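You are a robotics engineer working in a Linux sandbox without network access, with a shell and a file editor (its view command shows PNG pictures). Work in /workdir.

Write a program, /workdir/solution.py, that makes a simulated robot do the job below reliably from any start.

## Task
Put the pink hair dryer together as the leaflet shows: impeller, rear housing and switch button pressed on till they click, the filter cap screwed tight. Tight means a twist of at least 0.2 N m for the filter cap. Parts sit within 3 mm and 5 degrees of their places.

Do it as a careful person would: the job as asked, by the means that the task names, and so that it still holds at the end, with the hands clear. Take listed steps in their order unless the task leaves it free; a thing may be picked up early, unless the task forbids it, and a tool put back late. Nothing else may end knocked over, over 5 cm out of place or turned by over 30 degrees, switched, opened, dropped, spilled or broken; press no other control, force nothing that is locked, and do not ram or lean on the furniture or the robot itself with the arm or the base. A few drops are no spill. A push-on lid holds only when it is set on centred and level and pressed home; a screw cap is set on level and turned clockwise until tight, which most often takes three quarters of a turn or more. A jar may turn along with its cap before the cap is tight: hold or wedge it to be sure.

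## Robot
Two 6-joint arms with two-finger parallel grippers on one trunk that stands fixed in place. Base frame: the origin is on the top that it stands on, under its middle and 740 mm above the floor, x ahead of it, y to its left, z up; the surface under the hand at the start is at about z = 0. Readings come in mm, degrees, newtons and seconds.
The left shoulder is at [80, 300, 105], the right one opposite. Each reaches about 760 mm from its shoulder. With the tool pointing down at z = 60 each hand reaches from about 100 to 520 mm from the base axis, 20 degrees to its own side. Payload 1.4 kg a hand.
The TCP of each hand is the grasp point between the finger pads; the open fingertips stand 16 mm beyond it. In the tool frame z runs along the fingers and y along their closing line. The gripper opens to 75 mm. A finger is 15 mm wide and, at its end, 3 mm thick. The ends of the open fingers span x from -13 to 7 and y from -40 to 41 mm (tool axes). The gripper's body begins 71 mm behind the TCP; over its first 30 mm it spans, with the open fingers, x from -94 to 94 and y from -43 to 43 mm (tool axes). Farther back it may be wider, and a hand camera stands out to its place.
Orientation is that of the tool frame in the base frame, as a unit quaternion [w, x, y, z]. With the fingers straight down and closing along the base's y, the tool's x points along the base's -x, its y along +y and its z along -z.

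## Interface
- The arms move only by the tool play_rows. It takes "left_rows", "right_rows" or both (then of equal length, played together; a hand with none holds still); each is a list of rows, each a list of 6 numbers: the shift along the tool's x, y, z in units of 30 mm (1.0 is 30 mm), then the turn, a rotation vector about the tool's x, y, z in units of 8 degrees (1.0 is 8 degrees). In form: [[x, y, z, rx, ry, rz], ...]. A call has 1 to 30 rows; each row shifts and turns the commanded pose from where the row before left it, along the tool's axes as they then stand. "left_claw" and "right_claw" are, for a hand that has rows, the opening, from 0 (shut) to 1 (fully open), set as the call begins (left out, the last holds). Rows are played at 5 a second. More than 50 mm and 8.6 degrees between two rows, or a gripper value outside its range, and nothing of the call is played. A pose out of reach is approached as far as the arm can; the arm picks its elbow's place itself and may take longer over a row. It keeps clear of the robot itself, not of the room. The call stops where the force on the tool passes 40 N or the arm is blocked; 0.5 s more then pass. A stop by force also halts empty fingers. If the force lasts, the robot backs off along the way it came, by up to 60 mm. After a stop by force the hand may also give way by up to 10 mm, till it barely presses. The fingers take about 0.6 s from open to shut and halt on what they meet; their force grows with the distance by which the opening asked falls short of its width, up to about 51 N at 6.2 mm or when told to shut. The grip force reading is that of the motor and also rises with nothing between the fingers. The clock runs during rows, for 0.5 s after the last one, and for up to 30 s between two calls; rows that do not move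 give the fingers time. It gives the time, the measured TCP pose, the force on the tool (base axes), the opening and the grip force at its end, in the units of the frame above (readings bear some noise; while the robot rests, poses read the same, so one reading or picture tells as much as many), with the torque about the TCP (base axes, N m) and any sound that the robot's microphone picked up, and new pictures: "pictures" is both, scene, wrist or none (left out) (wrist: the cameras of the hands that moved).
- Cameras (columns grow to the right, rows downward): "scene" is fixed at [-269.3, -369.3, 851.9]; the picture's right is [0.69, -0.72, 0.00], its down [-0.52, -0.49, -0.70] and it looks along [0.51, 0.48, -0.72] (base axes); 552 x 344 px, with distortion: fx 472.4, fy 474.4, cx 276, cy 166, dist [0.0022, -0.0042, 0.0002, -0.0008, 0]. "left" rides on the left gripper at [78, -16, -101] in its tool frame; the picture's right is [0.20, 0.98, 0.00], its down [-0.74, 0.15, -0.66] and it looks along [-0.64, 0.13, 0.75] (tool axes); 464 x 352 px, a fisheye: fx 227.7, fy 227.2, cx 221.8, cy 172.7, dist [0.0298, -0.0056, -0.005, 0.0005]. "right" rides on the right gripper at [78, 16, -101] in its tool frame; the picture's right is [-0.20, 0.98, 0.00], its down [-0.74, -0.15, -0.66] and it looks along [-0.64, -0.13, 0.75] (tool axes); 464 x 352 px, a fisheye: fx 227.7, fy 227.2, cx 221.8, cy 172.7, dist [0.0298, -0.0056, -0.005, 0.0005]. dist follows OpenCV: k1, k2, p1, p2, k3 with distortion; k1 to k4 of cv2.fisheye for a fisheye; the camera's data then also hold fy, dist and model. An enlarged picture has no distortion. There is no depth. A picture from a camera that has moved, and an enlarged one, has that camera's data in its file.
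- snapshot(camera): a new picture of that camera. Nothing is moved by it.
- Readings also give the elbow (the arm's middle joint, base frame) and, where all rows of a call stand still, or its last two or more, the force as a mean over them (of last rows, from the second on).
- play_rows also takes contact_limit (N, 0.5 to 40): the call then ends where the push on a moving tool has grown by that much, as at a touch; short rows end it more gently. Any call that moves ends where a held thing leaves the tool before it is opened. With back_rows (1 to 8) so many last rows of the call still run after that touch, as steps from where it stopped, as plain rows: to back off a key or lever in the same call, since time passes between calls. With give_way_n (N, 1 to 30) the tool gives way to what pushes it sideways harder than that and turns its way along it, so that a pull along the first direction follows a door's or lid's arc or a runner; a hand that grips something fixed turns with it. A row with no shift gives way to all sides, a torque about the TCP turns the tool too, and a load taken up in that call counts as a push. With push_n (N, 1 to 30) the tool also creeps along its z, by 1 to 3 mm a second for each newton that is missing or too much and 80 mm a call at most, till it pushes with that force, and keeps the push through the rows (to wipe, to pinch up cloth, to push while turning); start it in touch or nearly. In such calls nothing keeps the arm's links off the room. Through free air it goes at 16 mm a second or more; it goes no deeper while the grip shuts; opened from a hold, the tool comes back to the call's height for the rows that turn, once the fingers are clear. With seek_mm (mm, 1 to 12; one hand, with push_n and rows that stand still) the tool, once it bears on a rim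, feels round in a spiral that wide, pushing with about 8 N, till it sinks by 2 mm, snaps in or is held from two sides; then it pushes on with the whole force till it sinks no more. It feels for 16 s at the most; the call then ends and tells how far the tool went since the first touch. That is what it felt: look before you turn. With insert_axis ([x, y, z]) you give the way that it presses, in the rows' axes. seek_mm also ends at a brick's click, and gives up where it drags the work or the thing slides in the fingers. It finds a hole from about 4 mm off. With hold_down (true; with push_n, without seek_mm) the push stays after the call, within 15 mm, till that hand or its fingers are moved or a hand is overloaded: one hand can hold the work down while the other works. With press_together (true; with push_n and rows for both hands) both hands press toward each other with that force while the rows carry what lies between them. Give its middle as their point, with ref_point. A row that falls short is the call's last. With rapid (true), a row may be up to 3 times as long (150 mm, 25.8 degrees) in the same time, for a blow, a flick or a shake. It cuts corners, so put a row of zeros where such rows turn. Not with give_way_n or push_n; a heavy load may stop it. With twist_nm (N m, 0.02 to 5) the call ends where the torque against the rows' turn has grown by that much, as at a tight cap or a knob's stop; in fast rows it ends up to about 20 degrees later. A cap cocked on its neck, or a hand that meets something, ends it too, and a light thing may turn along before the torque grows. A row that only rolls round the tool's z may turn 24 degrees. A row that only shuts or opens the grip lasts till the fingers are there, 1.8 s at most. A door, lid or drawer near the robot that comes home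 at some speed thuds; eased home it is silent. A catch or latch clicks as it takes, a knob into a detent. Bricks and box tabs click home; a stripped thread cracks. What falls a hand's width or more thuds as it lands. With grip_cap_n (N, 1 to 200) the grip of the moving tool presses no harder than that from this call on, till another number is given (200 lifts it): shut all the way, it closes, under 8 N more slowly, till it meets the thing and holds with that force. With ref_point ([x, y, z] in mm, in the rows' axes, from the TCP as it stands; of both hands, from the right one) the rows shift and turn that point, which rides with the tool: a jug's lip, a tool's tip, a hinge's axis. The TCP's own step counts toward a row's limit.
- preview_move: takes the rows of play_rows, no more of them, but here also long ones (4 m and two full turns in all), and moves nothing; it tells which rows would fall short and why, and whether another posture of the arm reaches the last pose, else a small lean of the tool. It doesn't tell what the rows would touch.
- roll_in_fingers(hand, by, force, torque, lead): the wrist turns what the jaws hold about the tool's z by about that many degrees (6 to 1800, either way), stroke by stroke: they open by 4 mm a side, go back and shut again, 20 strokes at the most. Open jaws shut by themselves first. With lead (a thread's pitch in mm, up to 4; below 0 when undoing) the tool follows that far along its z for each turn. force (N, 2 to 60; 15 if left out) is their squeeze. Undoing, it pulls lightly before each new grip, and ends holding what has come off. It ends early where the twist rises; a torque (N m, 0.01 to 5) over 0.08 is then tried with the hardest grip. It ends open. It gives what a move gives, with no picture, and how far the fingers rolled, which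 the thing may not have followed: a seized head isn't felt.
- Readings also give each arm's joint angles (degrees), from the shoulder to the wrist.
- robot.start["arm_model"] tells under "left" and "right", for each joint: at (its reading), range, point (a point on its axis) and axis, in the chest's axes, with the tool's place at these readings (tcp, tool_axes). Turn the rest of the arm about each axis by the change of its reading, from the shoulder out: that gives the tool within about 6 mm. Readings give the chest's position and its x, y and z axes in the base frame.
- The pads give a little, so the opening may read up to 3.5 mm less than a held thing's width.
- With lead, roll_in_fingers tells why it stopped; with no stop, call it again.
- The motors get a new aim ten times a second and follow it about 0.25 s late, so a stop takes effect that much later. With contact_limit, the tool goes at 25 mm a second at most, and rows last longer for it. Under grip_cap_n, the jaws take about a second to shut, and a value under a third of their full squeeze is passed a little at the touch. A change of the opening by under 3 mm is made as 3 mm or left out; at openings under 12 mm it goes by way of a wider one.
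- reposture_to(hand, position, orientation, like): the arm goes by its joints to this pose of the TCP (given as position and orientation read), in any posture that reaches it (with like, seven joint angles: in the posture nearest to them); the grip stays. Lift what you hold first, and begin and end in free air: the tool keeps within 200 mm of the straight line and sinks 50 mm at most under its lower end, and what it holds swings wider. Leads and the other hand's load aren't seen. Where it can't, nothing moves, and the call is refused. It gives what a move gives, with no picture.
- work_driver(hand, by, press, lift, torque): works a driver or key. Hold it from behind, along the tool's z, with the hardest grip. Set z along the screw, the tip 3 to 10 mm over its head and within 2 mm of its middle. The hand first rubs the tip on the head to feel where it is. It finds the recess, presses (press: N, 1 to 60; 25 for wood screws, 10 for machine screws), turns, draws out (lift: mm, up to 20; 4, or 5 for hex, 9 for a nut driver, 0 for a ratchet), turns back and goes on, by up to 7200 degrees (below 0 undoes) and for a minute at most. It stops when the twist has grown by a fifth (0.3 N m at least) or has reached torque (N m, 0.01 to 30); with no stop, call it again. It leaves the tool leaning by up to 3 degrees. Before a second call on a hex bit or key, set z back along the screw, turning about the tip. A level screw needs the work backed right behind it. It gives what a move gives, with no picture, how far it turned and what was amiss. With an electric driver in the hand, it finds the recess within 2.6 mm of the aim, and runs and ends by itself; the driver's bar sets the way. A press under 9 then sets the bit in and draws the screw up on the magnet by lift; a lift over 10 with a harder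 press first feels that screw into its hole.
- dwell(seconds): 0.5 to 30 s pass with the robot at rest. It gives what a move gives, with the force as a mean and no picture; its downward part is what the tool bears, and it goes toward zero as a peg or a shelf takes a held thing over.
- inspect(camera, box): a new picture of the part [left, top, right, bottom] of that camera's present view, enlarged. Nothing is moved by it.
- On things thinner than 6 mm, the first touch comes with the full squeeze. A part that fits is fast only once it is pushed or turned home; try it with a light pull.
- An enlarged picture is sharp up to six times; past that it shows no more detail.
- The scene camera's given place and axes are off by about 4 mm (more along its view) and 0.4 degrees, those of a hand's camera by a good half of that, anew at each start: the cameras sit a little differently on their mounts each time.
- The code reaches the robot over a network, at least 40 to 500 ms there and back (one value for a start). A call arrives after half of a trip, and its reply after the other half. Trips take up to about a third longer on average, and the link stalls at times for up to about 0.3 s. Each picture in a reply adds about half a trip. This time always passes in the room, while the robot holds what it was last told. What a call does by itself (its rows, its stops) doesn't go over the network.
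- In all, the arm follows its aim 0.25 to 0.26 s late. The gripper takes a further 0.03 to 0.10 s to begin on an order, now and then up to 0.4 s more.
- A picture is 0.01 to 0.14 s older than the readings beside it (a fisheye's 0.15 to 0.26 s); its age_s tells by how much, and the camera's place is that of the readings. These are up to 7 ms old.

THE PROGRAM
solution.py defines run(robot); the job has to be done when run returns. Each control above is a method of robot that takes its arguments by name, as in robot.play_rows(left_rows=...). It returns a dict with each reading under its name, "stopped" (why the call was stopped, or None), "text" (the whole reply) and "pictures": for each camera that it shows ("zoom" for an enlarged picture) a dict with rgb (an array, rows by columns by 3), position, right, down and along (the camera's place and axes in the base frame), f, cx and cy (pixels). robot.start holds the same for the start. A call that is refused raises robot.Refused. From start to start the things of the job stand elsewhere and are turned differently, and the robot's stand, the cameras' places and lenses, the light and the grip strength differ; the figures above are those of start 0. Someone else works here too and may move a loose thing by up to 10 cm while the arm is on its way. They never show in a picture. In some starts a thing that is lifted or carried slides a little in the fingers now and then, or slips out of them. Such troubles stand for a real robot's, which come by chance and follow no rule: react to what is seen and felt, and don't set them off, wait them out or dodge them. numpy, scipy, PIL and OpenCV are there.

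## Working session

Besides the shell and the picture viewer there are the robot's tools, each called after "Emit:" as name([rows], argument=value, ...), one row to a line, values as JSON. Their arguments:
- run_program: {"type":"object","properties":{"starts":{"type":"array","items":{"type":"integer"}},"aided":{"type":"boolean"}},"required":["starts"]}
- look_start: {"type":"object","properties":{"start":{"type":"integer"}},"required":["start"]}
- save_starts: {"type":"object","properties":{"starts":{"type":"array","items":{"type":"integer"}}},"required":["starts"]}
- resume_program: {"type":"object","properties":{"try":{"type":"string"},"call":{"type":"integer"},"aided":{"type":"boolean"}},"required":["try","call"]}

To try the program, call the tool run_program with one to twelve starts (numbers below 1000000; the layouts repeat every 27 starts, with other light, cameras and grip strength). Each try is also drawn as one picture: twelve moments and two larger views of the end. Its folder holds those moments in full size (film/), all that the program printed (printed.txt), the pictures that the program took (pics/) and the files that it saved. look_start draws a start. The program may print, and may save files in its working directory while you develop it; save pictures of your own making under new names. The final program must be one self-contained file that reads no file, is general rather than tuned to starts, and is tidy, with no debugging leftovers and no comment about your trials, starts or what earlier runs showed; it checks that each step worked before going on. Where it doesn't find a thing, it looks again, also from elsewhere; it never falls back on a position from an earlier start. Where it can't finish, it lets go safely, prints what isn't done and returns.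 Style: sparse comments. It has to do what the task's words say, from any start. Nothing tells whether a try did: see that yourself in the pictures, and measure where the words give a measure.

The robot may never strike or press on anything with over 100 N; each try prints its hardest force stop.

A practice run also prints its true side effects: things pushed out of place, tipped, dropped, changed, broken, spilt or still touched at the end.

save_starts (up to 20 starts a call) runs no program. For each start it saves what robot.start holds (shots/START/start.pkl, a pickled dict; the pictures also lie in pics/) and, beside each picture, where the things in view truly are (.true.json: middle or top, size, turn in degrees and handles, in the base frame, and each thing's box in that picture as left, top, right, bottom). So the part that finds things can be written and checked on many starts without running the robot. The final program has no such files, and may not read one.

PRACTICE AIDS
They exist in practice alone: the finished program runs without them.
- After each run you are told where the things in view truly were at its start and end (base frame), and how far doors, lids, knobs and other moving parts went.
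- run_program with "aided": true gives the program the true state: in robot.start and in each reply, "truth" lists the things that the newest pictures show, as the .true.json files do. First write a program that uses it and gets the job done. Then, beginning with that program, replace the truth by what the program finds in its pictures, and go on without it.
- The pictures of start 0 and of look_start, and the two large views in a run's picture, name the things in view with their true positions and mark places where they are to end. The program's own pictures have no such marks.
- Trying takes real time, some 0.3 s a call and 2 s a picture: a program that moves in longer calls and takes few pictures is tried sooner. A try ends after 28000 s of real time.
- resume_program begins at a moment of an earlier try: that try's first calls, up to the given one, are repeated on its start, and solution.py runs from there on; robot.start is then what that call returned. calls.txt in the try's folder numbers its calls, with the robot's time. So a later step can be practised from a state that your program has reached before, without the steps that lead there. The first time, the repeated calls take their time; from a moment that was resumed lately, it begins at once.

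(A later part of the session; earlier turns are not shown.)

```bash
cd /workdir && cat src/i_work.py
```

```text
# ---------------------------------------------------------------- handling the parts

class Hands:
    """Taking parts up, setting them down and bringing them to the dryer."""

    def __init__(self, world, search):
        self.world, self.search = world, search
        self.main, self.helper = sorted(world.arms, key=lambda a: norm(a.root - world.body[:3, 3]))

    def fetch(self, part):
        """Takes the part up for putting it in, or else moves it one step nearer to a pose that allows that."""
        for daring in (False, True):
            planner = Planner(self.world, part, self.main, daring)
            direct = part.tilt < 4 and planner.direct(part.T)
            move = (not direct or direct[0] > 7) and planner.detour()
            if direct or move:
                break
        note("FETCH", part.name, direct and (direct[0], show(direct[1], part.T)), move and (planner.dbg, show(move[1], move[0]), move[2][:3, 3], move[2][:3, 2], show(move[3], move[2])))  #dbg
        if move:
            part.T, take, goal, leave = move
            if self.take(part, take):
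                self.set_down(part, goal, leave)
        elif direct:
            self.take(part, direct[1])
        else:
            part.lose()
            raise Trouble("no hand can take the %s where it lies" % part.name)

    def look_at(self, arm, part, doubt, afresh=False):
        """Corrects the pose of a loose part from the hand's own camera; afresh, it also weighs other postures."""
        upright = part.tilt < 4
        turns = [0.7, 0.7, 6] if upright else [doubt, doubt, 6]
        prior = spread([doubt, doubt, min(doubt, 1.8)], 1)
        prior[3:, 3:] = spread(1, turns, part.T[:3, :3])[3:, 3:]
        pic = arm.zoom(part.middle, part.size + 8 + 2 * doubt)
        expected = Trace(pic, [(part.shape, part.T)], part.middle)
        if expected.w.sum() < 0.3 * expected.possible:
            return
        worth, T = appraise(pic, part, part.T, prior, strict=0.5)
        note("   look", worth, pic.dbg, untwist(T @ inv(part.T), part.middle) * DEG, versus(part))  #dbg
        if worth < 0.52:
            part.lose()
            raise Trouble("the %s is no longer where it was" % part.name)
        part.T = upended(part, T) if upright else T
        if afresh:
            other, T = settle(self.world, part, [pic], part.middle, doubt, strict=0.5)
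            if other > worth + 0.06 and 15 < angle(T[:3, 2], part.T[:3, 2]) < (165 if part.reversible else 181):
                note("   otherwise", other)  #dbg
                part.rest_at(T)

    def take(self, part, grasp):
        """Tells whether it took the part; if not, things lie otherwise than was planned for."""
        arm, planned = grasp.arm, grasp.tool(part.T)
        arm.reach(grasp.tool(part.T, Planner.HOVER), **arm.jaws(grasp.opening))
        as_before = self.search.muster(part, arm.sight())
        self.look_at(arm, part, 5, afresh=True)
        far, turn = gap(planned, grasp.tool(part.T))
        if far > 7 or turn > 8 or not as_before:
            return False
        arm.retreat = [arm.tool]
        arm.move(grasp.tool(part.T, 25))
        self.look_at(arm, part, 2)
        arm.move(grasp.tool(part.T, 5), step=5)
        self.look_at(arm, part, 1)
        arm.arrive(grasp.tool(part.T), 0.9)
        arm.claw(0, part.squeeze, rows=9)
        note("  closed", arm.width, arm.reply[arm.side + "_finger_force"], arm.force, apply(inv(grasp.tool(part.T)), arm.tool[:3, 3]), versus(part))  #dbg
        if abs(arm.width + 1 - grasp.grip.width) > 4:
            part.lose()
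            raise Trouble("the fingers missed the %s" % part.name)
        arm.hold(part, between_fingers(part, arm.tool, grasp.grip))
        arm.retreat, self.world.heard = [], ""
        arm.lift(Planner.RISE)
        self.look_in_hand(arm, 1.5, 3)
        self.search.muster(part)
        return True

    def look_in_hand(self, arm, shift, turn):
        part = arm.held
        pic = arm.zoom(part.middle, part.size + 12)
        for scale in (1, 3):
            worth, T = appraise(pic, part, part.T, spread(shift * scale, turn * scale), apply(arm.tool, PAD), 0.7)
            note("   held", worth, pic.dbg, untwist(T @ inv(part.T), apply(arm.tool, PAD)) * DEG, versus(part))  #dbg
            if worth > 0.7:
                break
        if worth > 0.45:
            arm.hold(part, T)

    def free(self, arm):
        """After some trouble, brings a hand clear of the work, and empty."""
        if arm.held:
            arm.claw(0, rows=10)
            if arm.width < 5:
                arm.held.lose()
                arm.held = None
        if arm.retreat and not arm.held:
            arm.send([arm.q] * 2)
            if arm.width > 5:
                arm.claw(arm.width + 14)
        arm.back_off()
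        if arm.held:
            self.put_aside(arm)

    def put_aside(self, arm):
        part = arm.held
        self.look_in_hand(arm, 1.5, 3)
        way = Planner(self.world, part, arm).aside(arm, *arm.grip())
        if not way:
            raise Trouble("there is no place to set the %s down" % part.name)
        self.set_down(part, *way)

    def set_down(self, part, goal, leave):
        arm = leave.arm

        def place(height):
            tool = leave.tool(goal)
            T = tool @ inv(arm.tool) @ part.T
            if angle(T[:3, 2], goal[:3, 2]) < 4.5:
                T = pose(swing(T[:3, 2], goal[:3, 2]) @ T[:3, :3])
            shift = apply(goal, UP * part.height / 2) - apply(T, UP * part.height / 2)
            shift[2] = apply(goal, part.corners)[:, 2].min() + height - apply(T, part.corners)[:, 2].min()
            return shifted(T, shift) @ inv(part.T) @ arm.tool

        arm.reach(place(Planner.RISE))
        arm.sight()
        self.look_in_hand(arm, 1, 2)
        arm.move(place(4), step=5)
        arm.follow(arm.straight(place(-1), step=2), free=False, rest=2)
        note("  down", arm.force, versus(part))  #dbg
        arm.retreat = [shifted(arm.tool, -Planner.HOVER * arm.tool[:3, 2])]
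        arm.let_go(leave.opening)
        part.rest_at(resting(self.world, part, part.middle, goal[:3, 2]))
        arm.back_off()
        worth, T = settle(self.world, part, [arm.zoom(part.middle, part.size + 22)], part.middle, 4)
        part.rest_at(T)
        note("  set down", worth, versus(part))  #dbg
        if worth < 0.68:
            part.lose()

    # at the dryer

    def witness(self, part):
        """The camera that best sees the part's place from across the main hand's line of sight, and how well."""
        point = self.world.home(part, part.mouth)[:3, 3]
        ray = unit(point - self.main.camera[:3, 3])
        merits = [(c.view_of(point, part.radius, self.world.mates(part)) ** 2 * norm(cross(ray, unit(point - c.camera[:3, 3]))), c)
                  for c in (self.helper, self.search.scene)]
        return max(merits, key=lambda m: m[0])

    def post_witness(self, part):
        point = self.world.home(part, part.mouth)[:3, 3]
        if self.witness(part)[0] < 0.6:
            q = self.helper.viewpoint(point, 330, self.world.mates(part), unit(point - self.main.camera[:3, 3]))
            if q is not None:
                self.helper.travel(q)
                self.helper.sight()
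        note("  witness", self.witness(part)[0], self.witness(part)[1].name, self.helper.q)  #dbg

    def views(self, part):
        """Two pictures of a part at the dryer, each placed by the dryer itself."""
        mouth = self.world.home(part, part.mouth)[:3, 3]
        point = (mouth + part.middle) / 2 - UP * 4
        radius = max(part.radius + 22, norm(mouth - part.middle) / 2 + part.height / 2 + 14)
        marks = [m for m in self.world.dryer() if m[0] is STEM or not part.on_stem]
        return [c.focus(point, radius, marks, 0.1 if part.on_stem else 1.5) for c in (self.main, self.witness(part)[1])]

    def gauge(self, part, shift=0.8, turn=1.2):
        """Corrects the pose of the held part against the dryer."""
        arm, pics = self.main, self.views(part)
        for scale in (1, 4):
            fit = Fit(pics, [(part.shape, part.T)], apply(arm.tool, PAD), spread(shift * scale, turn * scale))
            if fit.score > 0.75 * part.clarity:
                break
        if fit.score > 0.5 * part.clarity:
            arm.hold(part, fit.M @ part.T)
        note("  gauge", fit.score, fit.count, untwist(fit.M, apply(arm.tool, PAD)) * DEG, arm.force, at_home(part))  #dbg

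    def astray(self, part):
        """Where the part's underside is, from the foot of its axis in the dryer."""
        return part.T[:3, 3] - self.world.home(part, 0)[:3, 3]

    def over(self, part, entry, height):
        """The tool pose that holds the part upright on its axis in the dryer."""
        tool = self.main.tool
        R = swing(part.T[:3, 2], UP)
        R = swing(unit(R @ tool[:3, 1] * (1, 1, 0)), entry.closing) @ R
        return pose(R @ part.T[:3, :3], self.world.home(part, height)[:3, 3]) @ inv(part.T) @ tool

    def put_in(self, part):
        arm, world = self.main, self.world
        entry = Planner(world, part, arm).entry(arm.grip()[1])
        if not entry:
            raise Trouble("the %s is held at a slant" % part.name)
        note("PUT IN", part.name, show(entry, world.home(part)))  #dbg
        top = world.headroom(part)
        arm.reach(self.over(part, entry, top + 20))
        self.helper.rest(arm.q)
        arm.sight()
        self.post_witness(part)
        self.gauge(part, 1.5, 2)
        arm.retreat = [self.over(part, entry, top + 20)]
        if top > part.mouth + 5:
            arm.move(self.over(part, entry, top + 5), step=5)
            self.gauge(part)
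        self.enter(part, entry)
        arm.move(self.over(part, entry, part.release), step=3, free=False, rest=2)
        note("  deep", arm.force, at_home(part))  #dbg
        if part.snaps:
            self.press(part)
        if part.screws:
            Wrench(self, part).turn(30, lean_on=3)
        arm.let_go(entry.opening)
        part.state = "set"
        arm.back_off()

    def line_up(self, part, entry, dip):
        """Brings the part to where a dip of the shoulder will take it into its place."""
        arm, tolerance = self.main, 0.5 if part.snug else 0.75

        def ready():
            point = part.T[:3, 3]
            return twist(-4 * arm.levers(point) @ dip, point) @ self.over(part, entry, part.mouth - 1)

        arm.move(ready(), step=4, free=False)
        for _ in range(3):
            arm.arrive(ready(), tolerance, part.T[:3, 3])
            self.gauge(part)
            if self.entered(part) or norm((ready() @ inv(arm.tool) @ part.T - part.T)[:2, 3]) < tolerance and part.tilt < 1.8:
                return

    def enter(self, part, entry):
        arm = self.main
        dip = arm.SHOULDER / -arm.levers(part.T[:3, 3])[2, 1]
        dipped = None
        for _ in range(8):
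            self.line_up(part, entry, dip)
            if dipped is not None and self.entered(part):       # it had caught after all, and has raised the dryer
                arm.must(arm.follow(joint_line(arm.sign, arm.q, dipped, 2, 1), rest=3, free=False))
            elif not self.entered(part):
                depth = self.astray(part)[2] - part.mouth + 5
                arm.must(arm.follow([arm.q + dip * depth * share for share in (0.25, 0.5, 0.75, 1)], rest=3, free=False))
            note("  peck", arm.force, at_home(part))  #dbg
            for more in (0.5, 0.5, 0):
                self.gauge(part, 1, 2)
                if self.entered(part) or "snap" in self.world.heard:
                    return
                x, y, z = self.astray(part)
                if more and (z > part.mouth + 0.6 or math.hypot(x, y) < 0.8):       # the shoulder may have stuck
                    arm.must(arm.send([arm.aim + more * share * arm.SHOULDER for share in (0.5, 1, 1, 1)]))
            dipped = arm.q
        raise Trouble("the %s does not go in" % part.name)

    def entered(self, part):
        x, y, z = self.astray(part)
        return math.hypot(x, y) < 2.2 and z + part.radius * math.sin(math.radians(part.tilt)) < part.mouth - 0.8

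    def press(self, part):
        arm, world = self.main, self.world
        aim, lead = arm.aim.copy(), arm.lead_for(-UP, part.T[:3, 3])
        force, stopped = 0, None
        while force < 30 and "snap" not in world.heard and not stopped:
            stopped = arm.send([aim + lead * (force + more) for more in (2, 4, 5, 5)])
            force += 5
            note("  press", force, arm.force, world.heard, stopped)  #dbg
        if not stopped:
            arm.send([aim + lead * force * share for share in (0.8, 0.6, 0.4, 0.2, 0, 0)])
        if "snap" not in world.heard:
            self.gauge(part, 1.5, 3)
            if norm(self.astray(part) - UP * part.seat) > 1.8:
                raise Trouble("the %s did not click" % part.name)

    def tamp(self, part, force):
        """Pushes a part that stands proud of its seat down with the shut fingertips."""
        arm = self.main
        axes = arm.tool[:3, :3]
        top = apply(part.T, UP * part.height) + part.tubes[-1][1] * unit(axes[:, 2] * (1, 1, 0))
        proud = self.astray(part)[2] - part.seat

        def tips(height):
            return pose(axes, top + UP * height - axes @ TIP)

        arm.retreat = [arm.tool]
        arm.claw(0, 10, rows=7)
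        arm.move(tips(6), step=6)
        arm.move(tips(-1), step=2, free=False)
        arm.move(tips(-1 - proud), step=1.5, free=False, rest=3, push=arm.lead_for(-force * UP, top))
        note("  tamped", force, arm.force, apply(arm.tool, TIP) - top)  #dbg
        arm.back_off()
        arm.claw(60)

    def on_dryer(self, part, heights, shift, turn, need):
        """Fits a part that is not held to where it is on the dryer; tells whether it is there."""
        R = swing(part.T[:3, 2], UP) @ part.T[:3, :3]
        part.T = pose(R, self.world.home(part, max(part.seat, part.mouth - 10))[:3, 3])
        pics, found = self.views(part), []
        for height in heights:
            T = pose(R, self.world.home(part, height)[:3, 3])
            fit = Fit(pics, [(part.shape, T)], apply(T, UP * part.height), spread([shift, shift, 2.5], [turn, turn, 8]))
            found.append((fit.score, fit.M @ T))
        score, part.T = max(found, key=lambda f: f[0])
        note("  on dryer", score / part.clarity, at_home(part))  #dbg
        return score > need * part.clarity

    def fell_on_dryer(self, part):
        """Looks for a part that was lost over the dryer."""
        world = self.world
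        if part.last_seen is None or norm((part.last_seen - world.home(part)[:3, 3])[:2]) > 30:
            return False
        if not self.search.go_see(world.home(part, part.mouth)[:3, 3], 200, [self.main]):
            return False
        self.main.sight()
        self.post_witness(part)
        part.T = world.home(part)
        if not self.on_dryer(part, np.arange(part.seat, world.headroom(part) + 8, 6), 4, 6, 0.7):
            part.lose()
            return False
        part.state = "set" if self.entered(part) and not part.snaps else "loose"
        return True

    def seat(self, part):
        """Sees that a part that was let go on the dryer sits in its place, and helps it there."""
        for force in (8, 16, 24, None):
            if not self.on_dryer(part, np.arange(part.seat, part.release + 8, 6), 0.8, 1.5, 0.5):
                part.lose()
                raise Trouble("the %s is not on the dryer" % part.name)
            if part.screws:
                Wrench(self, part).tighten()
            if part.snaps or part.screws or self.astray(part)[2] < part.seat + 2.4 and part.tilt < 4:
                part.state, part.T = "home", pose(upended(part, part.T)[:3, :3], self.world.home(part)[:3, 3])
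                return
            if not force or part.tilt > 6:
                break
            self.tamp(part, force)
        part.state = "loose"


def upended(part, T):
    """The same place, but exactly upright."""
    return pose(swing(T[:3, 2], UP) @ T[:3, :3], apply(T, UP * part.height / 2) - UP * part.height / 2)


def between_fingers(part, tool, grip):
    """The part's pose once the fingers have centred it."""
    y, z, point = tool[:3, 1], part.T[:3, 2], apply(part.T, UP * grip.height)
    R = swing(z, z - (z @ y) * y)
    return pose(R, point - ((point - tool[:3, 3]) @ y) * y - R @ point) @ part.T


class Wrench:
    """One hand holds the housing while the other turns the cap, stroke by stroke."""
    STROKE, PITCH, TIGHT = 30, 4.0, 0.42

    def __init__(self, hands, cap):
        self.hands, self.cap, self.world = hands, cap, hands.world
        self.arm, self.holder = hands.main, hands.helper
        self.axis, self.twists, self.turned = self.world.body[:3, 3], [], 0

    def twist(self):
        arm = self.arm
        force = np.array(arm.reply[arm.side + "_force"])
        return arm.reply[arm.side + "_wrist_torque"][2] + cross(arm.tool[:3, 3] - self.axis, force)[2] / 1000

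    def turn(self, stroke, lean_on=0):
        """Turns the gripped cap clockwise; tells whether it came tight."""
        arm, start, done, rise = self.arm, self.arm.tool, 0, 0
        while done < stroke and rise < self.TIGHT:
            angles = done + (3 if rise > 0.2 else 6) * vec(1, 2, 3) / 3
            path = [arm.joints_for(shifted(turned(start, self.axis, UP, -a), -UP * self.PITCH * a / 360), arm.way) for a in angles]
            arm.must(arm.follow(path, rest=2, push=arm.lead_for(-lean_on * UP, self.axis), free=False))
            self.turned += angles[-1] - done
            done = angles[-1]
            self.twists.append(self.twist())
            rise = self.twists[-1] - min(0.25, np.median(self.twists[:15]))
        note("  turned", self.turned, np.array(self.twists[-7:]), arm.force, arm.width, self.world.heard, arm.reply[self.holder.side + "_wrist_torque"])  #dbg
        arm.send([arm.aim + (arm.q - arm.aim) * share for share in (1 / 3, 2 / 3, 1)])
        return rise >= self.TIGHT

    def tighten(self):
        world, arm, holder, cap = self.world, self.arm, self.holder, self.cap
        hold, grasp = Planner(world, cap, arm).two_handed(self.STROKE)
        note("TIGHTEN", show(hold, world.body), show(grasp, cap.T))  #dbg
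        cap.T = world.home(cap, cap.release + 0.5)
        arm.travel(arm.joints_for(shifted(grasp.tool(cap.T), UP * 45)), **arm.jaws(75))
        arm.sight()
        holder.travel(holder.joints_for(hold.tool(world.body, Planner.HOLD_BACK)), **holder.jaws(75))
        holder.sight()
        holder.retreat = [holder.tool]
        for back in (42, 0):
            holder.focus(self.axis + UP * hold.grip.height, 70, world.dryer())
            holder.move(hold.tool(world.body, back), step=6)
        holder.focus(self.axis + UP * hold.grip.height, 70, world.dryer())
        holder.arrive(hold.tool(world.body), 0.8)
        holder.claw(0, 40, rows=9)
        note("  holding", holder.width, holder.force, at_home(cap))  #dbg
        if abs(holder.width + 1 - hold.grip.width) > 4:
            raise Trouble("the fingers missed the housing")
        holder.send([holder.q + holder.lead_for(0 * UP, self.axis, 0.2 * UP)] * 2)
        tight = False
        while not tight and self.turned < 900:
            cap.T = world.home(cap, max(cap.seat, cap.release + 0.5 - self.PITCH * self.turned / 360))
            arm.focus(self.axis + UP * 130, 55, world.dryer() + [(cap.shape, cap.T)])
            arm.retreat = [shifted(grasp.tool(cap.T), UP * 45)]
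            arm.move(grasp.tool(cap.T), step=6)
            arm.arrive(grasp.tool(cap.T), 0.8)
            arm.claw(0, cap.squeeze, rows=8)
            note("  grip", arm.width, arm.force, at_home(cap), cap_turn())  #dbg
            if abs(arm.width + 1 - grasp.grip.width) > 4:
                raise Trouble("the fingers missed the cap")
            before = self.turned
            tight = self.turn(self.STROKE)
            arm.claw(75, rows=4)
            start = arm.tool
            arm.must(arm.follow([arm.joints_for(turned(start, self.axis, UP, (self.turned - before) * s)) for s in np.linspace(0, 1, 7)[1:]]))
        arm.back_off()
        holder.send([holder.q] * 2)
        holder.claw(75, rows=5)
        holder.back_off()
        holder.rest()
        if not tight:
            raise Trouble("the cap does not come tight")
```

```bash
cd /workdir && cat src/g_plan.py src/z_job.py
```

```text
# ---------------------------------------------------------------- planning grasps

class Grasp(namedtuple("Grasp", "arm grip closing lean opening cost")):
    """The fingers close across a part's axis, along closing, and lean against that axis by lean."""

    def tool(self, T, back=0.0):
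        z = T[:3, 2]
        y = unit(self.closing - (self.closing @ z) * z)
        R = np.c_[cross(y, z), y, z] @ tool_axes(0, self.lean)
        return pose(R, T[:3, 3] + self.grip.height * z - R @ (PAD + UP * (self.grip.shy + back)))


def closing_lines(T, step=15):
    z = T[:3, 2]
    level = unit(cross(UP, z)) if abs(z[2]) < 0.995 else unit(cross(z, vec(1, 0, 0)))
    return [rot(z * math.radians(a)) @ level for a in range(0, 360, step)]


def strain(q):
    return abs(q[4] - 90) / 30 + abs(q[5]) / 80 + max(0.0, 14 - slack(q)) / 5


class Planner:
    HOVER, RISE, HOLD_BACK = 62.0, 30.0, 75.0

    def __init__(self, world, part, main, daring=False):
        """A daring planner takes flatter, farther and tighter grasps."""
        self.world, self.part, self.main, self.daring = world, part, main, daring
        self.things = {arm: world.obstacles(arm, skip=[part], parked=True) for arm in world.arms}

    def ill_luck(self, G):
        """A cost for poses of the tool like those at which something went wrong."""
        return sum(3 * max(0.0, 1 - turn / 25) for far, turn in (gap(G, T) for T in self.world.mishaps) if far < 80)

    def blindness(self, arm, G, T):
        """The share of the part that the dryer hides from the hand's camera."""
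        P = apply(T, self.part.corners[1::3])
        return 1 - unblocked(P, (G @ arm.eye_in_hand)[:3, 3], self.world.dryer()).mean()

    def grasp(self, arm, T, grip, lean):
        """The best way to take or leave the part at a pose with this grip and lean, or None."""
        things, own = self.things[arm], Obstacles([(T, r, 0, z0, z1) for r, _, z0, z1 in self.part.tubes], [], [])
        down, level, squeeze_by = (0.25, 0.8, 3) if self.daring else (0.5, 0.65, 0)
        options = []
        for closing in closing_lines(T):
            g = Grasp(arm, grip, closing, lean, 0, 0)
            G = g.tool(T)
            q = arm.joints_for(G) if -G[2, 2] > down and abs(G[2, 1]) < level else None
            if slack(q) > 3 - squeeze_by:
                options.append((strain(q) + 2 * abs(G[2, 1]) + max(0.0, G[2, 2] + 0.8) * 5 + self.ill_luck(G), g, G, q))
        best = None
        for cost, g, G, q in sorted(options, key=lambda o: o[0]):
            if best and best.cost <= cost:
                break
            if own.clearance(arm.balls(q, grip.width + 7, load=False)) < 0.3:
                continue
            way = [arm.joints_for(H) for H in (g.tool(T, 25), g.tool(T, self.HOVER), shifted(G, UP * self.RISE))]
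            if min(map(slack, way)) < max(0.5, 2 - squeeze_by):
                continue
            for extra, penalty in ((24, 0), (13, 1), (7, 3))[:2 + self.daring]:
                opening = min(75, grip.width + extra)
                balls = arm.balls(q, opening, load=False)
                if things.clearance(balls) < 1 - squeeze_by / 2:
                    continue
                rooms = [things.clearance(arm.balls(p, opening, load=False)) for p in way]
                side = things.clearance(balls[balls[:, 2] - balls[:, 3] > BOARD_TOP + 12])
                total = cost + penalty + max(0.0, 10 - min(side, *rooms)) / 2.5
                if min(min(rooms) - 3, side - 2) > -squeeze_by and (not best or total < best.cost):
                    total += 2 * self.blindness(arm, g.tool(T, 15), T)
                    best = min(filter(None, (best, g._replace(opening=opening, cost=total))), key=lambda b: b.cost)
        return best

    def grasps(self, arm, T):
        """All ways to hold the part at a pose, by grip and lean."""
        tilt = angle(T[:3, 2], UP)
        leans = [a for a in range(-180, 180, 5) if abs(abs(a) - tilt) <= 60 + 15 * self.daring]
        grips = self.part.grips + [g._replace(shy=5) for g in self.part.grips] * self.daring
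        found = {(grip, lean): self.grasp(arm, T, grip, lean) for grip in grips for lean in leans}
        return {key: g for key, g in found.items() if g}

    @lru_cache(maxsize=None)
    def entry(self, lean):
        """The best way for the main hand to bring the part home with this lean, or None."""
        world, part, arm = self.world, self.part, self.main
        things, grip, best = self.things[arm], part.grips[0], None
        ends = [world.home(part, h) for h in (part.release, part.mouth, world.headroom(part) + 20)]
        blockers = world.dryer() + [(p.shape, p.T) for p in world.parts if p.state == "loose" and p.T is not None and p is not part]
        for turn in range(-90, 91, 10):
            closing = rot_z(arm.azimuth(ends[0][:3, 3]) + turn)[:, 1]
            g = Grasp(arm, grip, closing, lean, min(75, grip.width + (12 if part.fold == 4 else 20)), 0)
            qs = [arm.joints_for(G) for G in [g.tool(T) for T in ends] + [g.tool(ends[0], 20)]]
            if min(map(slack, qs)) < 2.5:
                continue
            balls = [arm.balls(q, g.opening, load=False) for q in qs[:3]]
            side = min(things.clearance(b[b[:, 3] > 1]) for b in balls)
            eye = (g.tool(ends[1]) @ arm.eye_in_hand)[:3, 3]
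            mouth = ends[1][:3, 3] + UP * 3 + (part.radius + 8) * unit((eye - ends[1][:3, 3]) * (1, 1, 0))
            cost = max(map(strain, qs)) + max(0.0, 8 - side) / 3 + 3 * (not unblocked(mouth[None], eye, blockers)[0])
            if side > 1.5 and (not best or cost < best.cost):
                best = g._replace(cost=cost)
        return best

    def direct(self, T, leans=(25, 30, 20, 35, 40, 45)):
        """The best pair of a grasp of the upright part and its entry, with their cost; or None."""
        pairs = []
        for lean in leans:
            entry = self.entry(lean)
            take = entry and self.grasp(self.main, T, self.part.grips[0], lean)
            if take:
                pairs.append((0.6 * take.cost + entry.cost + abs(lean - 25) / 10, take, entry))
        return min(pairs, key=lambda p: p[0], default=None)

    def two_handed(self, stroke):
        """How the helper is to hold the housing, and how the main hand takes the cap at the start of each stroke."""
        world, arm, holder = self.world, self.main, self.main.other
        cap, axis, things = world.home(self.part), world.body[:3, 3], world.obstacles()
        turns, holds = [], []
        for lean, turn in itertools.product((35, 30, 25), range(-60, 91, 10)):
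            g = Grasp(arm, self.part.grips[0], rot_z(arm.azimuth(axis) + turn)[:, 1], lean, 75, 0)
            qs = [arm.joints_for(G) for G in (g.tool(cap), turned(g.tool(cap), axis, UP, -stroke), shifted(g.tool(cap), UP * 49))]
            if min(map(slack, qs)) > 3:
                balls = np.vstack([arm.balls(q, 75) for q in qs])
                if things.clearance(balls[balls[:, 3] > 10]) > 10:
                    turns.append((g._replace(cost=max(map(strain, qs))), balls))
        for lean, height, turn in itertools.product((70, 80), (100, 108), range(-90, 91, 10)):
            g = Grasp(holder, Grip(height, 67), rot_z(holder.azimuth(axis) + turn)[:, 1], lean, 75, 0)
            qs = [holder.joints_for(g.tool(world.body, back)) for back in np.linspace(0, self.HOLD_BACK, 4)]
            if min(map(slack, qs)) > 3:
                balls = [holder.balls(q, 75) for q in qs]
                room = min(things.clearance(b[b[:, 3] > 10]) for b in balls)
                if room > 3:
                    holds.append((g._replace(cost=max(map(strain, qs)) + max(0.0, 12 - room) / 3), balls[0]))
        pairs = []
        for (grasp, A), (hold, B) in itertools.product(turns, holds):
            room = ball_gap(A, B)
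            if room > 2:
                pairs.append((grasp.cost + 0.5 * hold.cost + max(0.0, 14 - room) / 2, hold, grasp))
        if not pairs:
            raise Trouble("there is no room to hold the housing")
        return min(pairs, key=lambda p: p[0])[1:]

    def spots(self, count):
        """Free places, on the board if there are any, that suit the main hand."""
        world, things = self.world, self.things[self.main]
        grid = np.mgrid[-340:341:20, -280:141:20].reshape(2, -1).T.astype(float)
        beyond = (np.abs(grid) - BOARD_HALF).max(1)
        P = apply(world.board, np.c_[grid, np.full(len(grid), 30.0)])
        room = things.room_across(P) - self.part.size
        near, far = (np.linalg.norm((P - a.root)[:, :2], axis=1) for a in sorted(world.arms, key=lambda a: a is not self.main))
        cost = np.maximum(0, 70 - room) / 15 + np.abs(near - 340) / 50 + np.maximum(0, far - 480) / 120 + 2 * (beyond > 0)
        cost[(room < 15) | (np.abs(beyond) < self.part.size + 8)] = 99
        out = []
        while len(out) < count and cost.min() < 99:
            out.append(P[cost.argmin()])
            cost[np.linalg.norm(P - out[-1], axis=1) < 70] = 99
        return out

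    def aside(self, arm, grip, lean):
        """A pose to leave the held part in and the way to do so, or None."""
        world, part = self.world, self.part
        spots = self.spots(12)
        axes = [UP] + [leaning(rot_z(a)[:, 0], part.lying) for a in range(0, 360, 45)] + [-UP]
        for off, axis, spot in itertools.product((0, -10, 10, -25, 25), axes, spots):
            goal = resting(world, part, spot, axis)
            leave = self.grasp(arm, goal, grip, lean + off) or self.grasp(arm, goal, grip._replace(shy=5), lean + off)
            if leave:
                return goal, leave
        return None

    def link(self, takes, leaves, upright):
        """The cheapest pair of a grasp and a way to leave the part, askew if need be, so that it tips into its pose."""
        tipping = math.degrees(math.atan2(self.part.radius, self.part.height / 2))
        askew = 5 * max(1, round(((tipping if upright else 95 - tipping) - (12 if self.daring else 26)) / 5))
        pairs = [(take.cost + leave.cost + 6 * abs(off) / askew + 0.3 * (grip != self.part.grips[0]) + grip.shy / 8, take, leave)
                 for (grip, lean), take in takes.items() for off in range(-askew, askew + 1, 5)
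                 for leave in [leaves.get((grip, (lean + off + 180) % 360 - 180))] if leave]
        return min(pairs, key=lambda p: p[0], default=None)

    def detour(self):
        """The first move of the best series that leaves the part upright in the main hand's reach:
        (the part's pose as it is to be taken, grasp, pose to leave it in, way to leave it); or None."""
        world, part = self.world, self.part
        starts = [part.T] + ([part.flipped(part.T)] if part.reversible else [])
        holds = {}

        def ways(arm, T):
            if (arm, id(T)) not in holds:
                holds[arm, id(T)] = self.grasps(arm, T)
            return holds[arm, id(T)]

        def step(T, goals):
            moves = [(pair[0] + left + 4, T, pair[1], goal, pair[2]) for arm in world.arms if ways(arm, T)
                     for goal, left in goals for pair in [self.link(ways(arm, T), ways(arm, goal), goal[2, 2] > 0.9)] if pair]
            return min(moves, key=lambda m: m[0], default=None)

        def best_first_move(goals):
            return min(filter(None, (step(T, goals) for T in starts)), key=lambda m: m[0], default=None)

        spots = self.spots(8)
        upright = [resting(world, part, p, UP) for p in spots]
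        goals = [(T, pair[0]) for T in upright for pair in [self.direct(T)] if pair][:5]
        move = best_first_move(goals)
        lying = [resting(world, part, p, leaning(rot_z(a)[:, 0], part.lying)) for p in spots[:3] for a in range(0, 360, 30)]
        for _ in range(2):
            if move and move[0] < 16:
                break
            goals = goals + [(T, m[0]) for T in lying for m in [step(T, goals)] if m]
            move = best_first_move(goals)
        self.dbg = move and move[0]  #dbg
        return move and move[1:]


# ---------------------------------------------------------------- the job

class Job:
    def __init__(self, robot):
        self.robot, self.world = robot, World()
        for side in ("left", "right"):
            Arm(robot, side, self.world)
        self.search, self.hands = Search(robot, self.world), None

    def attempt(self, action, *args):
        try:
            action(*args)
        except (Trouble, self.robot.Refused) as trouble:
            note("TROUBLE", trouble)  #dbg
            print("Trouble: %s." % trouble)
            return False
        return True

    def work(self):
        self.search.survey()
        self.hands = Hands(self.world, self.search)
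        self.assemble()

    def assemble(self):
        for part in self.world.parts:
            self.world.mishaps = []
            for _ in range(20):
                if part.state == "home":
                    break
                checkpoint(self)  #dbg
                if not self.attempt(self.advance, part):
                    self.world.mishaps += [arm.tool for arm in self.world.arms]
                    self.recover()
            else:
                raise Trouble("the %s could not be put in" % part.name)

    def advance(self, part):
        hands = self.hands
        strayed = [p for p in self.world.parts if p.state == "lost" and p.last_seen is not None]
        if part.state == "lost":
            if not hands.fell_on_dryer(part):
                self.search.find(part)
        elif part.state == "loose" and strayed:
            self.search.find(strayed[0])
        elif part.state == "loose":
            hands.fetch(part)
        elif part.state == "set":
            hands.seat(part)
        elif hands.main.held:
            hands.put_in(part)
        else:
            hands.put_aside(hands.helper)

    def recover(self):
        for arm in (self.hands.main, self.hands.helper):
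            any(self.attempt(self.hands.free, arm) for _ in range(3))

    def finish(self):
        if self.hands:
            self.recover()
        for arm in self.world.arms * 2:
            self.attempt(arm.rest)


def run(robot):
    job = Job(robot)
    job.attempt(job.work)
    job.finish()
    left = [p.name for p in job.world.parts if p.state != "home"]
    print("Not done: %s." % ", ".join(left) if left else "The hair dryer is put together.")
```

```bash
cd /workdir && cat src/a_base.py src/d_world.py
```

```text
import itertools
import math
from collections import namedtuple
from dataclasses import dataclass
from functools import lru_cache

import numpy as np
import cv2
from scipy.spatial import ConvexHull
from scipy.spatial.distance import cdist
from scipy.spatial.transform import Rotation

UP = np.array([0.0, 0.0, 1.0])


def vec(*a):
    return np.array(a, float)


def norm(v):
    return math.sqrt(float(np.dot(v, v)))


def unit(v):
    return np.asarray(v, float) / (norm(v) + 1e-12)


def cross(a, b):
    return np.array([a[1] * b[2] - a[2] * b[1], a[2] * b[0] - a[0] * b[2], a[0] * b[1] - a[1] * b[0]])


def rot(v):
    return cv2.Rodrigues(np.asarray(v, float))[0]


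def rotvec(R):
    return Rotation.from_matrix(R).as_rotvec()


def angle(a, b):
    return math.degrees(math.atan2(norm(cross(a, b)), float(np.dot(a, b))))


def swing(a, b):
    """The shortest turn that takes direction a to direction b."""
    c = cross(a, b)
    return rot(unit(c) * math.atan2(norm(c), float(np.dot(a, b))))


def pose(R=None, p=None):
    T = np.eye(4)
    if R is not None:
        T[:3, :3] = R
    if p is not None:
        T[:3, 3] = p
    return T


def inv(T):
    return pose(T[:3, :3].T, -T[:3, :3].T @ T[:3, 3])


def apply(T, p):
    return np.asarray(p) @ T[:3, :3].T + T[:3, 3]


def shifted(T, d):
    return pose(T[:3, :3], T[:3, 3] + d)


def turned(T, point, axis, degrees):
    R = rot(unit(axis) * math.radians(degrees))
    return pose(R, point - R @ point) @ T


def gap(A, B):
    """Distance (mm) and angle (degrees) between two poses."""
    c = (np.trace(A[:3, :3].T @ B[:3, :3]) - 1) / 2
    return norm(A[:3, 3] - B[:3, 3]), math.degrees(math.acos(min(1.0, max(-1.0, c))))


def blend(A, B, s):
    R = A[:3, :3] @ rot(s * rotvec(A[:3, :3].T @ B[:3, :3]))
    return pose(R, A[:3, 3] + s * (B[:3, 3] - A[:3, 3]))


def tool_axes(azimuth, lean):
    """Fingers down, closing across the azimuth, their tips swung toward it by lean (degrees)."""
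    return rot(UP * math.radians(azimuth)) @ rot(vec(0, math.radians(180 - lean), 0))


# ---------------------------------------------------------------- arm kinematics

LIMITS = np.array([[-148, 173], [-88, 118], [2, 175], [-88, 88], [2, 178], [-118, 118]], float)
UPPER, FORE, FORE_BEND = 264.0, math.hypot(245.0, 60.0), math.degrees(math.atan2(60.0, 245.0))
WRIST, HAND, CRANK = 74.0, 166.3, 44.0


def rot_y(deg):
    c, s = math.cos(math.radians(deg)), math.sin(math.radians(deg))
    return np.array([[c, 0, s], [0, 1, 0], [-s, 0, c]])


def rot_z(deg):
    c, s = math.cos(math.radians(deg)), math.sin(math.radians(deg))
    return np.array([[c, -s, 0], [s, c, 0], [0, 0, 1]])


def forward(sign, q):
    """Tool pose, joint points and joint axes of the left (+1) or right (-1) arm."""
    base = vec(60, 300 * sign, 105)
    R1 = rot_z(-sign * q[0])
    shoulder = base + 20 * R1[:, 0]
    R2 = R1 @ rot_y(q[1])
    elbow = shoulder + UPPER * R2[:, 2]
    R3 = R2 @ rot_y(q[2] - 90)
    wrist = elbow + R3 @ vec(245, 0, 60)
    R4 = R3 @ rot_y(q[3])
    knuckle = wrist + WRIST * R4[:, 0]
    R5 = R4 @ rot_z(sign * (q[4] - 90))
    R6 = R5 @ rot_y(90) @ rot_z(-sign * q[5])
    T = pose(R6, knuckle + R6 @ vec(CRANK, 0, HAND))
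    n = R1[:, 1]
    return T, np.array([base, shoulder, elbow, wrist, knuckle, knuckle]), np.array(
        [-sign * UP, n, n, n, sign * R4[:, 2], -sign * R6[:, 2]])


def inverse(sign, T):
    """Joint angles for a tool pose (elbow up), or None where the links are too short."""
    R = T[:3, :3]
    d = T[:3, 3] - R @ vec(CRANK, 0, HAND) - vec(60, 300 * sign, 105)
    az = math.degrees(math.atan2(d[1], d[0]))
    R1 = rot_z(az)
    z = R1.T @ R[:, 2]
    pitch = math.degrees(math.atan2(-z[2], z[0]))
    pitch += 360 * (pitch < -90)
    yaw = math.degrees(math.asin(min(1.0, max(-1.0, z[1]))))
    r = math.hypot(d[0], d[1]) - 20 - WRIST * math.cos(math.radians(pitch))
    h = d[2] + WRIST * math.sin(math.radians(pitch))
    c = (r * r + h * h - UPPER ** 2 - FORE ** 2) / (2 * UPPER * FORE)
    if abs(c) > 1:
        return None
    bend = math.acos(c)
    q2 = math.degrees(math.atan2(r, h) - math.atan2(FORE * math.sin(bend), UPPER + FORE * c))
    q3 = math.degrees(bend) + FORE_BEND
    M = (R1 @ rot_y(pitch) @ rot_z(yaw) @ rot_y(90)).T @ R
    return vec(-sign * az, q2, q3, pitch - q2 - q3 + 90, 90 + sign * yaw,
               -sign * math.degrees(math.atan2(M[1, 0], M[0, 0])))


def slack(q, elbow=12):
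    """How far (degrees) the joints are from their ends and from a stretched elbow."""
    if q is None:
        return -99.0
    return float(min((q - LIMITS[:, 0]).min(), (LIMITS[:, 1] - q).min(), q[2] - FORE_BEND - elbow))


# ---------------------------------------------------------------- what is where

class Obstacles:
    """Signed distance to tubes (pose, outer r, inner r, from z, to z), convex blocks and balls."""

    def __init__(self, tubes, blocks, balls):
        self.axis = np.array([t[0][:3, 2] for t in tubes])
        self.centre = np.array([apply(t[0], UP * (t[3] + t[4]) / 2) for t in tubes])
        self.outer, self.inner, self.half = np.array([(t[1], t[2] or -99, (t[4] - t[3]) / 2) for t in tubes]).T
        self.blocks = [(block, inv(T)) for block, T in blocks]
        self.balls = balls

    def room(self, P, blocks=None, depth=0):
        d = P[:, None] - self.centre
        t = (d * self.axis).sum(2)
        rho = np.sqrt(np.maximum((d * d).sum(2) - t * t, 0))
        a, b = np.abs(t) - self.half, np.maximum(rho - self.outer, self.inner - rho)
        room = (np.hypot(np.maximum(a, 0), np.maximum(b, 0)) + np.minimum(np.maximum(a, b), 0)).min(1)
        room = np.minimum(room, P[:, 2] + depth)
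        for block, T in blocks or self.blocks:
            room = np.minimum(room, block.distance(apply(T, P)))
        if len(self.balls):
            room = np.minimum(room, (cdist(P, self.balls[:, :3]) - self.balls[:, 3]).min(1))
        return room

    def room_across(self, P):
        """Like room, but the surfaces that things stand on don't count."""
        return self.room(P, self.blocks[1:], 999)

    def clearance(self, balls):
        return float((self.room(balls[:, :3]) - balls[:, 3]).min())


def moved_balls(T, balls):
    return np.c_[apply(T, balls[:, :3]), balls[:, 3]]


def ball_gap(A, B):
    return float((cdist(A[:, :3], B[:, :3]) - A[:, 3:] - B[:, 3]).min())


STAND_BALLS = np.array([(0, 0, 20, 62)] + [(-110, y, 645, 50) for y in (-45, 0, 45)] + [
    (-0.3 * h, 0, 60 + h, 34) for h in range(0, 560, 28)] + [(60, y, z, 55) for y in (-300, 300) for z in (40, 110, 170)], float)


class World:
    STAND = [(np.eye(4), 52, 0, 0, 50), (np.eye(4), 45, 0, 50, 110), (pose(rot_y(-16.7), vec(0, 0, 60)), 34, 0, 0, 560),
             (pose(None, vec(-110, 0, 590)), 110, 0, 0, 110)] + [
        (pose(None, vec(60, y, 0)), 45, 0, 0, 130) for y in (-300, 300)]
    PLATES = [box(22, 98, y - 103, y + 103, 0, 16) for y in (-300, 300)]

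    def __init__(self):
        self.parts = make_parts()
        self.board = self.body = self.leaflet = None
        self.arms, self.heard, self.mishaps = [], "", []

    def set_board(self, T):
        self.board, self.body, self.leaflet = T, T @ BODY_ON_BOARD, T @ LEAFLET_ON_BOARD

    @property
    def stand(self):
        """All places are reckoned from the board as first seen; this is where the arms then find their stand."""
        left, right = (arm.x[arm.BASE] for arm in self.arms)
        return twist(np.r_[(left + right)[:2] / 2, 0, 0, 0, (right[0] - left[0]) / 600], vec(60, 0, 0))

    def part(self, name):
        return next(p for p in self.parts if p.name == name)

    def home(self, part, height=None):
        """The pose of a part at its place, or on the way there with its underside at this height."""
        T = self.body @ STEM_ON_BODY if part.on_stem else self.body
        return shifted(T, UP * (part.seat if height is None else height))

    def headroom(self, part):
        """The height over which a part can be brought in from the side."""
        return part.mouth if part.on_stem else max([BARREL_TOP] + [p.seat + p.height for p in self.parts if p.state == "home"])

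    def dryer(self):
        return [(BODY, self.body), (STEM, self.body @ STEM_ON_BODY)] + [
            (p.shape, p.T) for p in self.parts if p.state == "home"]

    def mates(self, part):
        """The shapes of a part and of what it goes on or into."""
        return [part.shape] + ([STEM] if part.on_stem else [shape for shape, _ in self.dryer()])

    def landmarks(self):
        return [(BOARD, self.board)] + self.dryer()

    def blockers(self):
        """All that may hide something in a picture."""
        if self.board is None:
            return []
        return self.landmarks() + [(LEAFLET, self.leaflet)] + [
            (p.shape, p.T) for p in self.parts if p.T is not None and p.state != "home"]

    def obstacles(self, arm=None, skip=(), parked=False):
        stand = self.stand
        tubes, blocks = [(stand @ T, *sizes) for T, *sizes in self.STAND], [(plate, stand) for plate in self.PLATES]
        if self.board is not None:
            tubes += [(self.body, *t) for t in BODY_TUBES] + [(self.body @ STEM_ON_BODY, 3, 0, 59, 68)]
            blocks = [(BOARD.blocks[0], self.board), (LEAFLET.blocks[0], self.leaflet)] + blocks
            blocks += [(b, self.board) for b in WALL] + [(b, self.body) for b in BODY_BLOCKS]
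        for p in self.parts:
            if p.T is not None and p.state != "held" and p not in skip:
                tubes += [(p.T, r, inner * (p.state == "home"), z0, z1) for r, inner, z0, z1 in p.tubes]
        others = [a.balls(a.parks[-1] if parked else a.q, coarse=True) for a in self.arms if arm is not None and a is not arm]
        return Obstacles(tubes, blocks, np.vstack(others) if others else [])

    def hover(self, part, T):
        """How far a part in some pose floats over the board and the table, or is sunk in them."""
        P = apply(T, part.corners)
        return abs(min(P[:, 2].min(), BOARD.blocks[0].distance(apply(inv(self.board), P)).min()))

    def level(self, p):
        """Height of the surface under a point."""
        return BOARD_TOP if (np.abs(apply(inv(self.board), p)[:2]) < BOARD_HALF).all() else 0.0


def board_marks():
    """Points in the board's frame: pairs on and off its free edges, on the leaflet and on the dryer body."""
    rim = [(x, -165, 0, -1) for x in np.linspace(-250, 250, 14)]
    rim += [(275 * s, y, s, 0) for s in (-1, 1) for y in np.linspace(-140, 140, 9)]
    rim = np.array(rim)
    inner, outer = (np.c_[rim[:, :2] + d * rim[:, 2:], np.full(len(rim), z)] for d, z in ((-20, BOARD_TOP), (26, 0)))
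    paper = [apply(LEAFLET_ON_BOARD, vec(x, -97 + 0.577 * z, z)) for x in np.linspace(-185, 185, 6) for z in (45, 140, 235)]
    pink = [apply(BODY_ON_BOARD, vec(x, 0, 50)) for x in (-20, 0, 20, 50, 75, 100, 125)]
    return inner, outer, np.array(paper), np.array(pink)


def board_likeness(pic, poses):
    """How well the colours of a picture suit each of many board poses (an array of them)."""
    tones, to_camera = pic.tones(1.6), inv(pic.T) @ poses

    def colours(P):
        X = P @ to_camera[:, :3, :3].transpose(0, 2, 1) + to_camera[:, None, :3, 3]
        uv = pic.c + pic.f * X[..., :2] / np.maximum(X[..., 2:], 1e-3)
        seen = (X[..., 2] > 20) & (uv > 0).all(2) & (uv < (pic.w, pic.h)).all(2)
        return np.moveaxis(lookup(tones, np.clip(uv, -1, 2000)), 2, 0), seen

    (a, seen_a), (b, seen_b), (paper, seen_paper), (pink, seen_pink) = map(colours, board_marks())
    wood = seen_a & seen_b & (a[2] < -0.2) & (b[2] < -0.2) & (a[1] > 0) & (b[1] > 0)
    score = (wood * np.clip((b[1] - a[1]) / 0.15, -1, 1)).sum(1)
    score += 0.5 * (seen_paper * np.where(paper[2] < -0.3, -1, paper[0] > 4.6)).sum(1)
    return score + 1.5 * (seen_pink & (pink[1] > 0.35) & (pink[2] > -0.15)).sum(1)


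def many_twists(d, pivot):
    T = np.tile(np.eye(4), (len(d), 1, 1))
    T[:, :3, :3] = Rotation.from_rotvec(d[:, 3:]).as_matrix()
    T[:, :3, 3] = pivot + d[:, :3] - T[:, :3, :3] @ pivot
    return T


def rough_motion(pic, board, pivot, prior):
    """The motion of the board, within a wide prior, that best suits the colours of a picture."""
    root, rng = np.linalg.cholesky(prior), np.random.default_rng(1)
    best, size = np.zeros((1, 6)), 1.4
    for _ in range(4):
        z = (best[:, None] + size * rng.normal(size=(len(best), 6000 // len(best), 6))).reshape(-1, 6)
        worth = board_likeness(pic, many_twists(z @ root.T, pivot) @ board) - 0.15 * (z * z).sum(1)
        best, size = z[np.argsort(-worth)[:60]], size * 0.45
    return twist(root @ best.mean(0), pivot)
```

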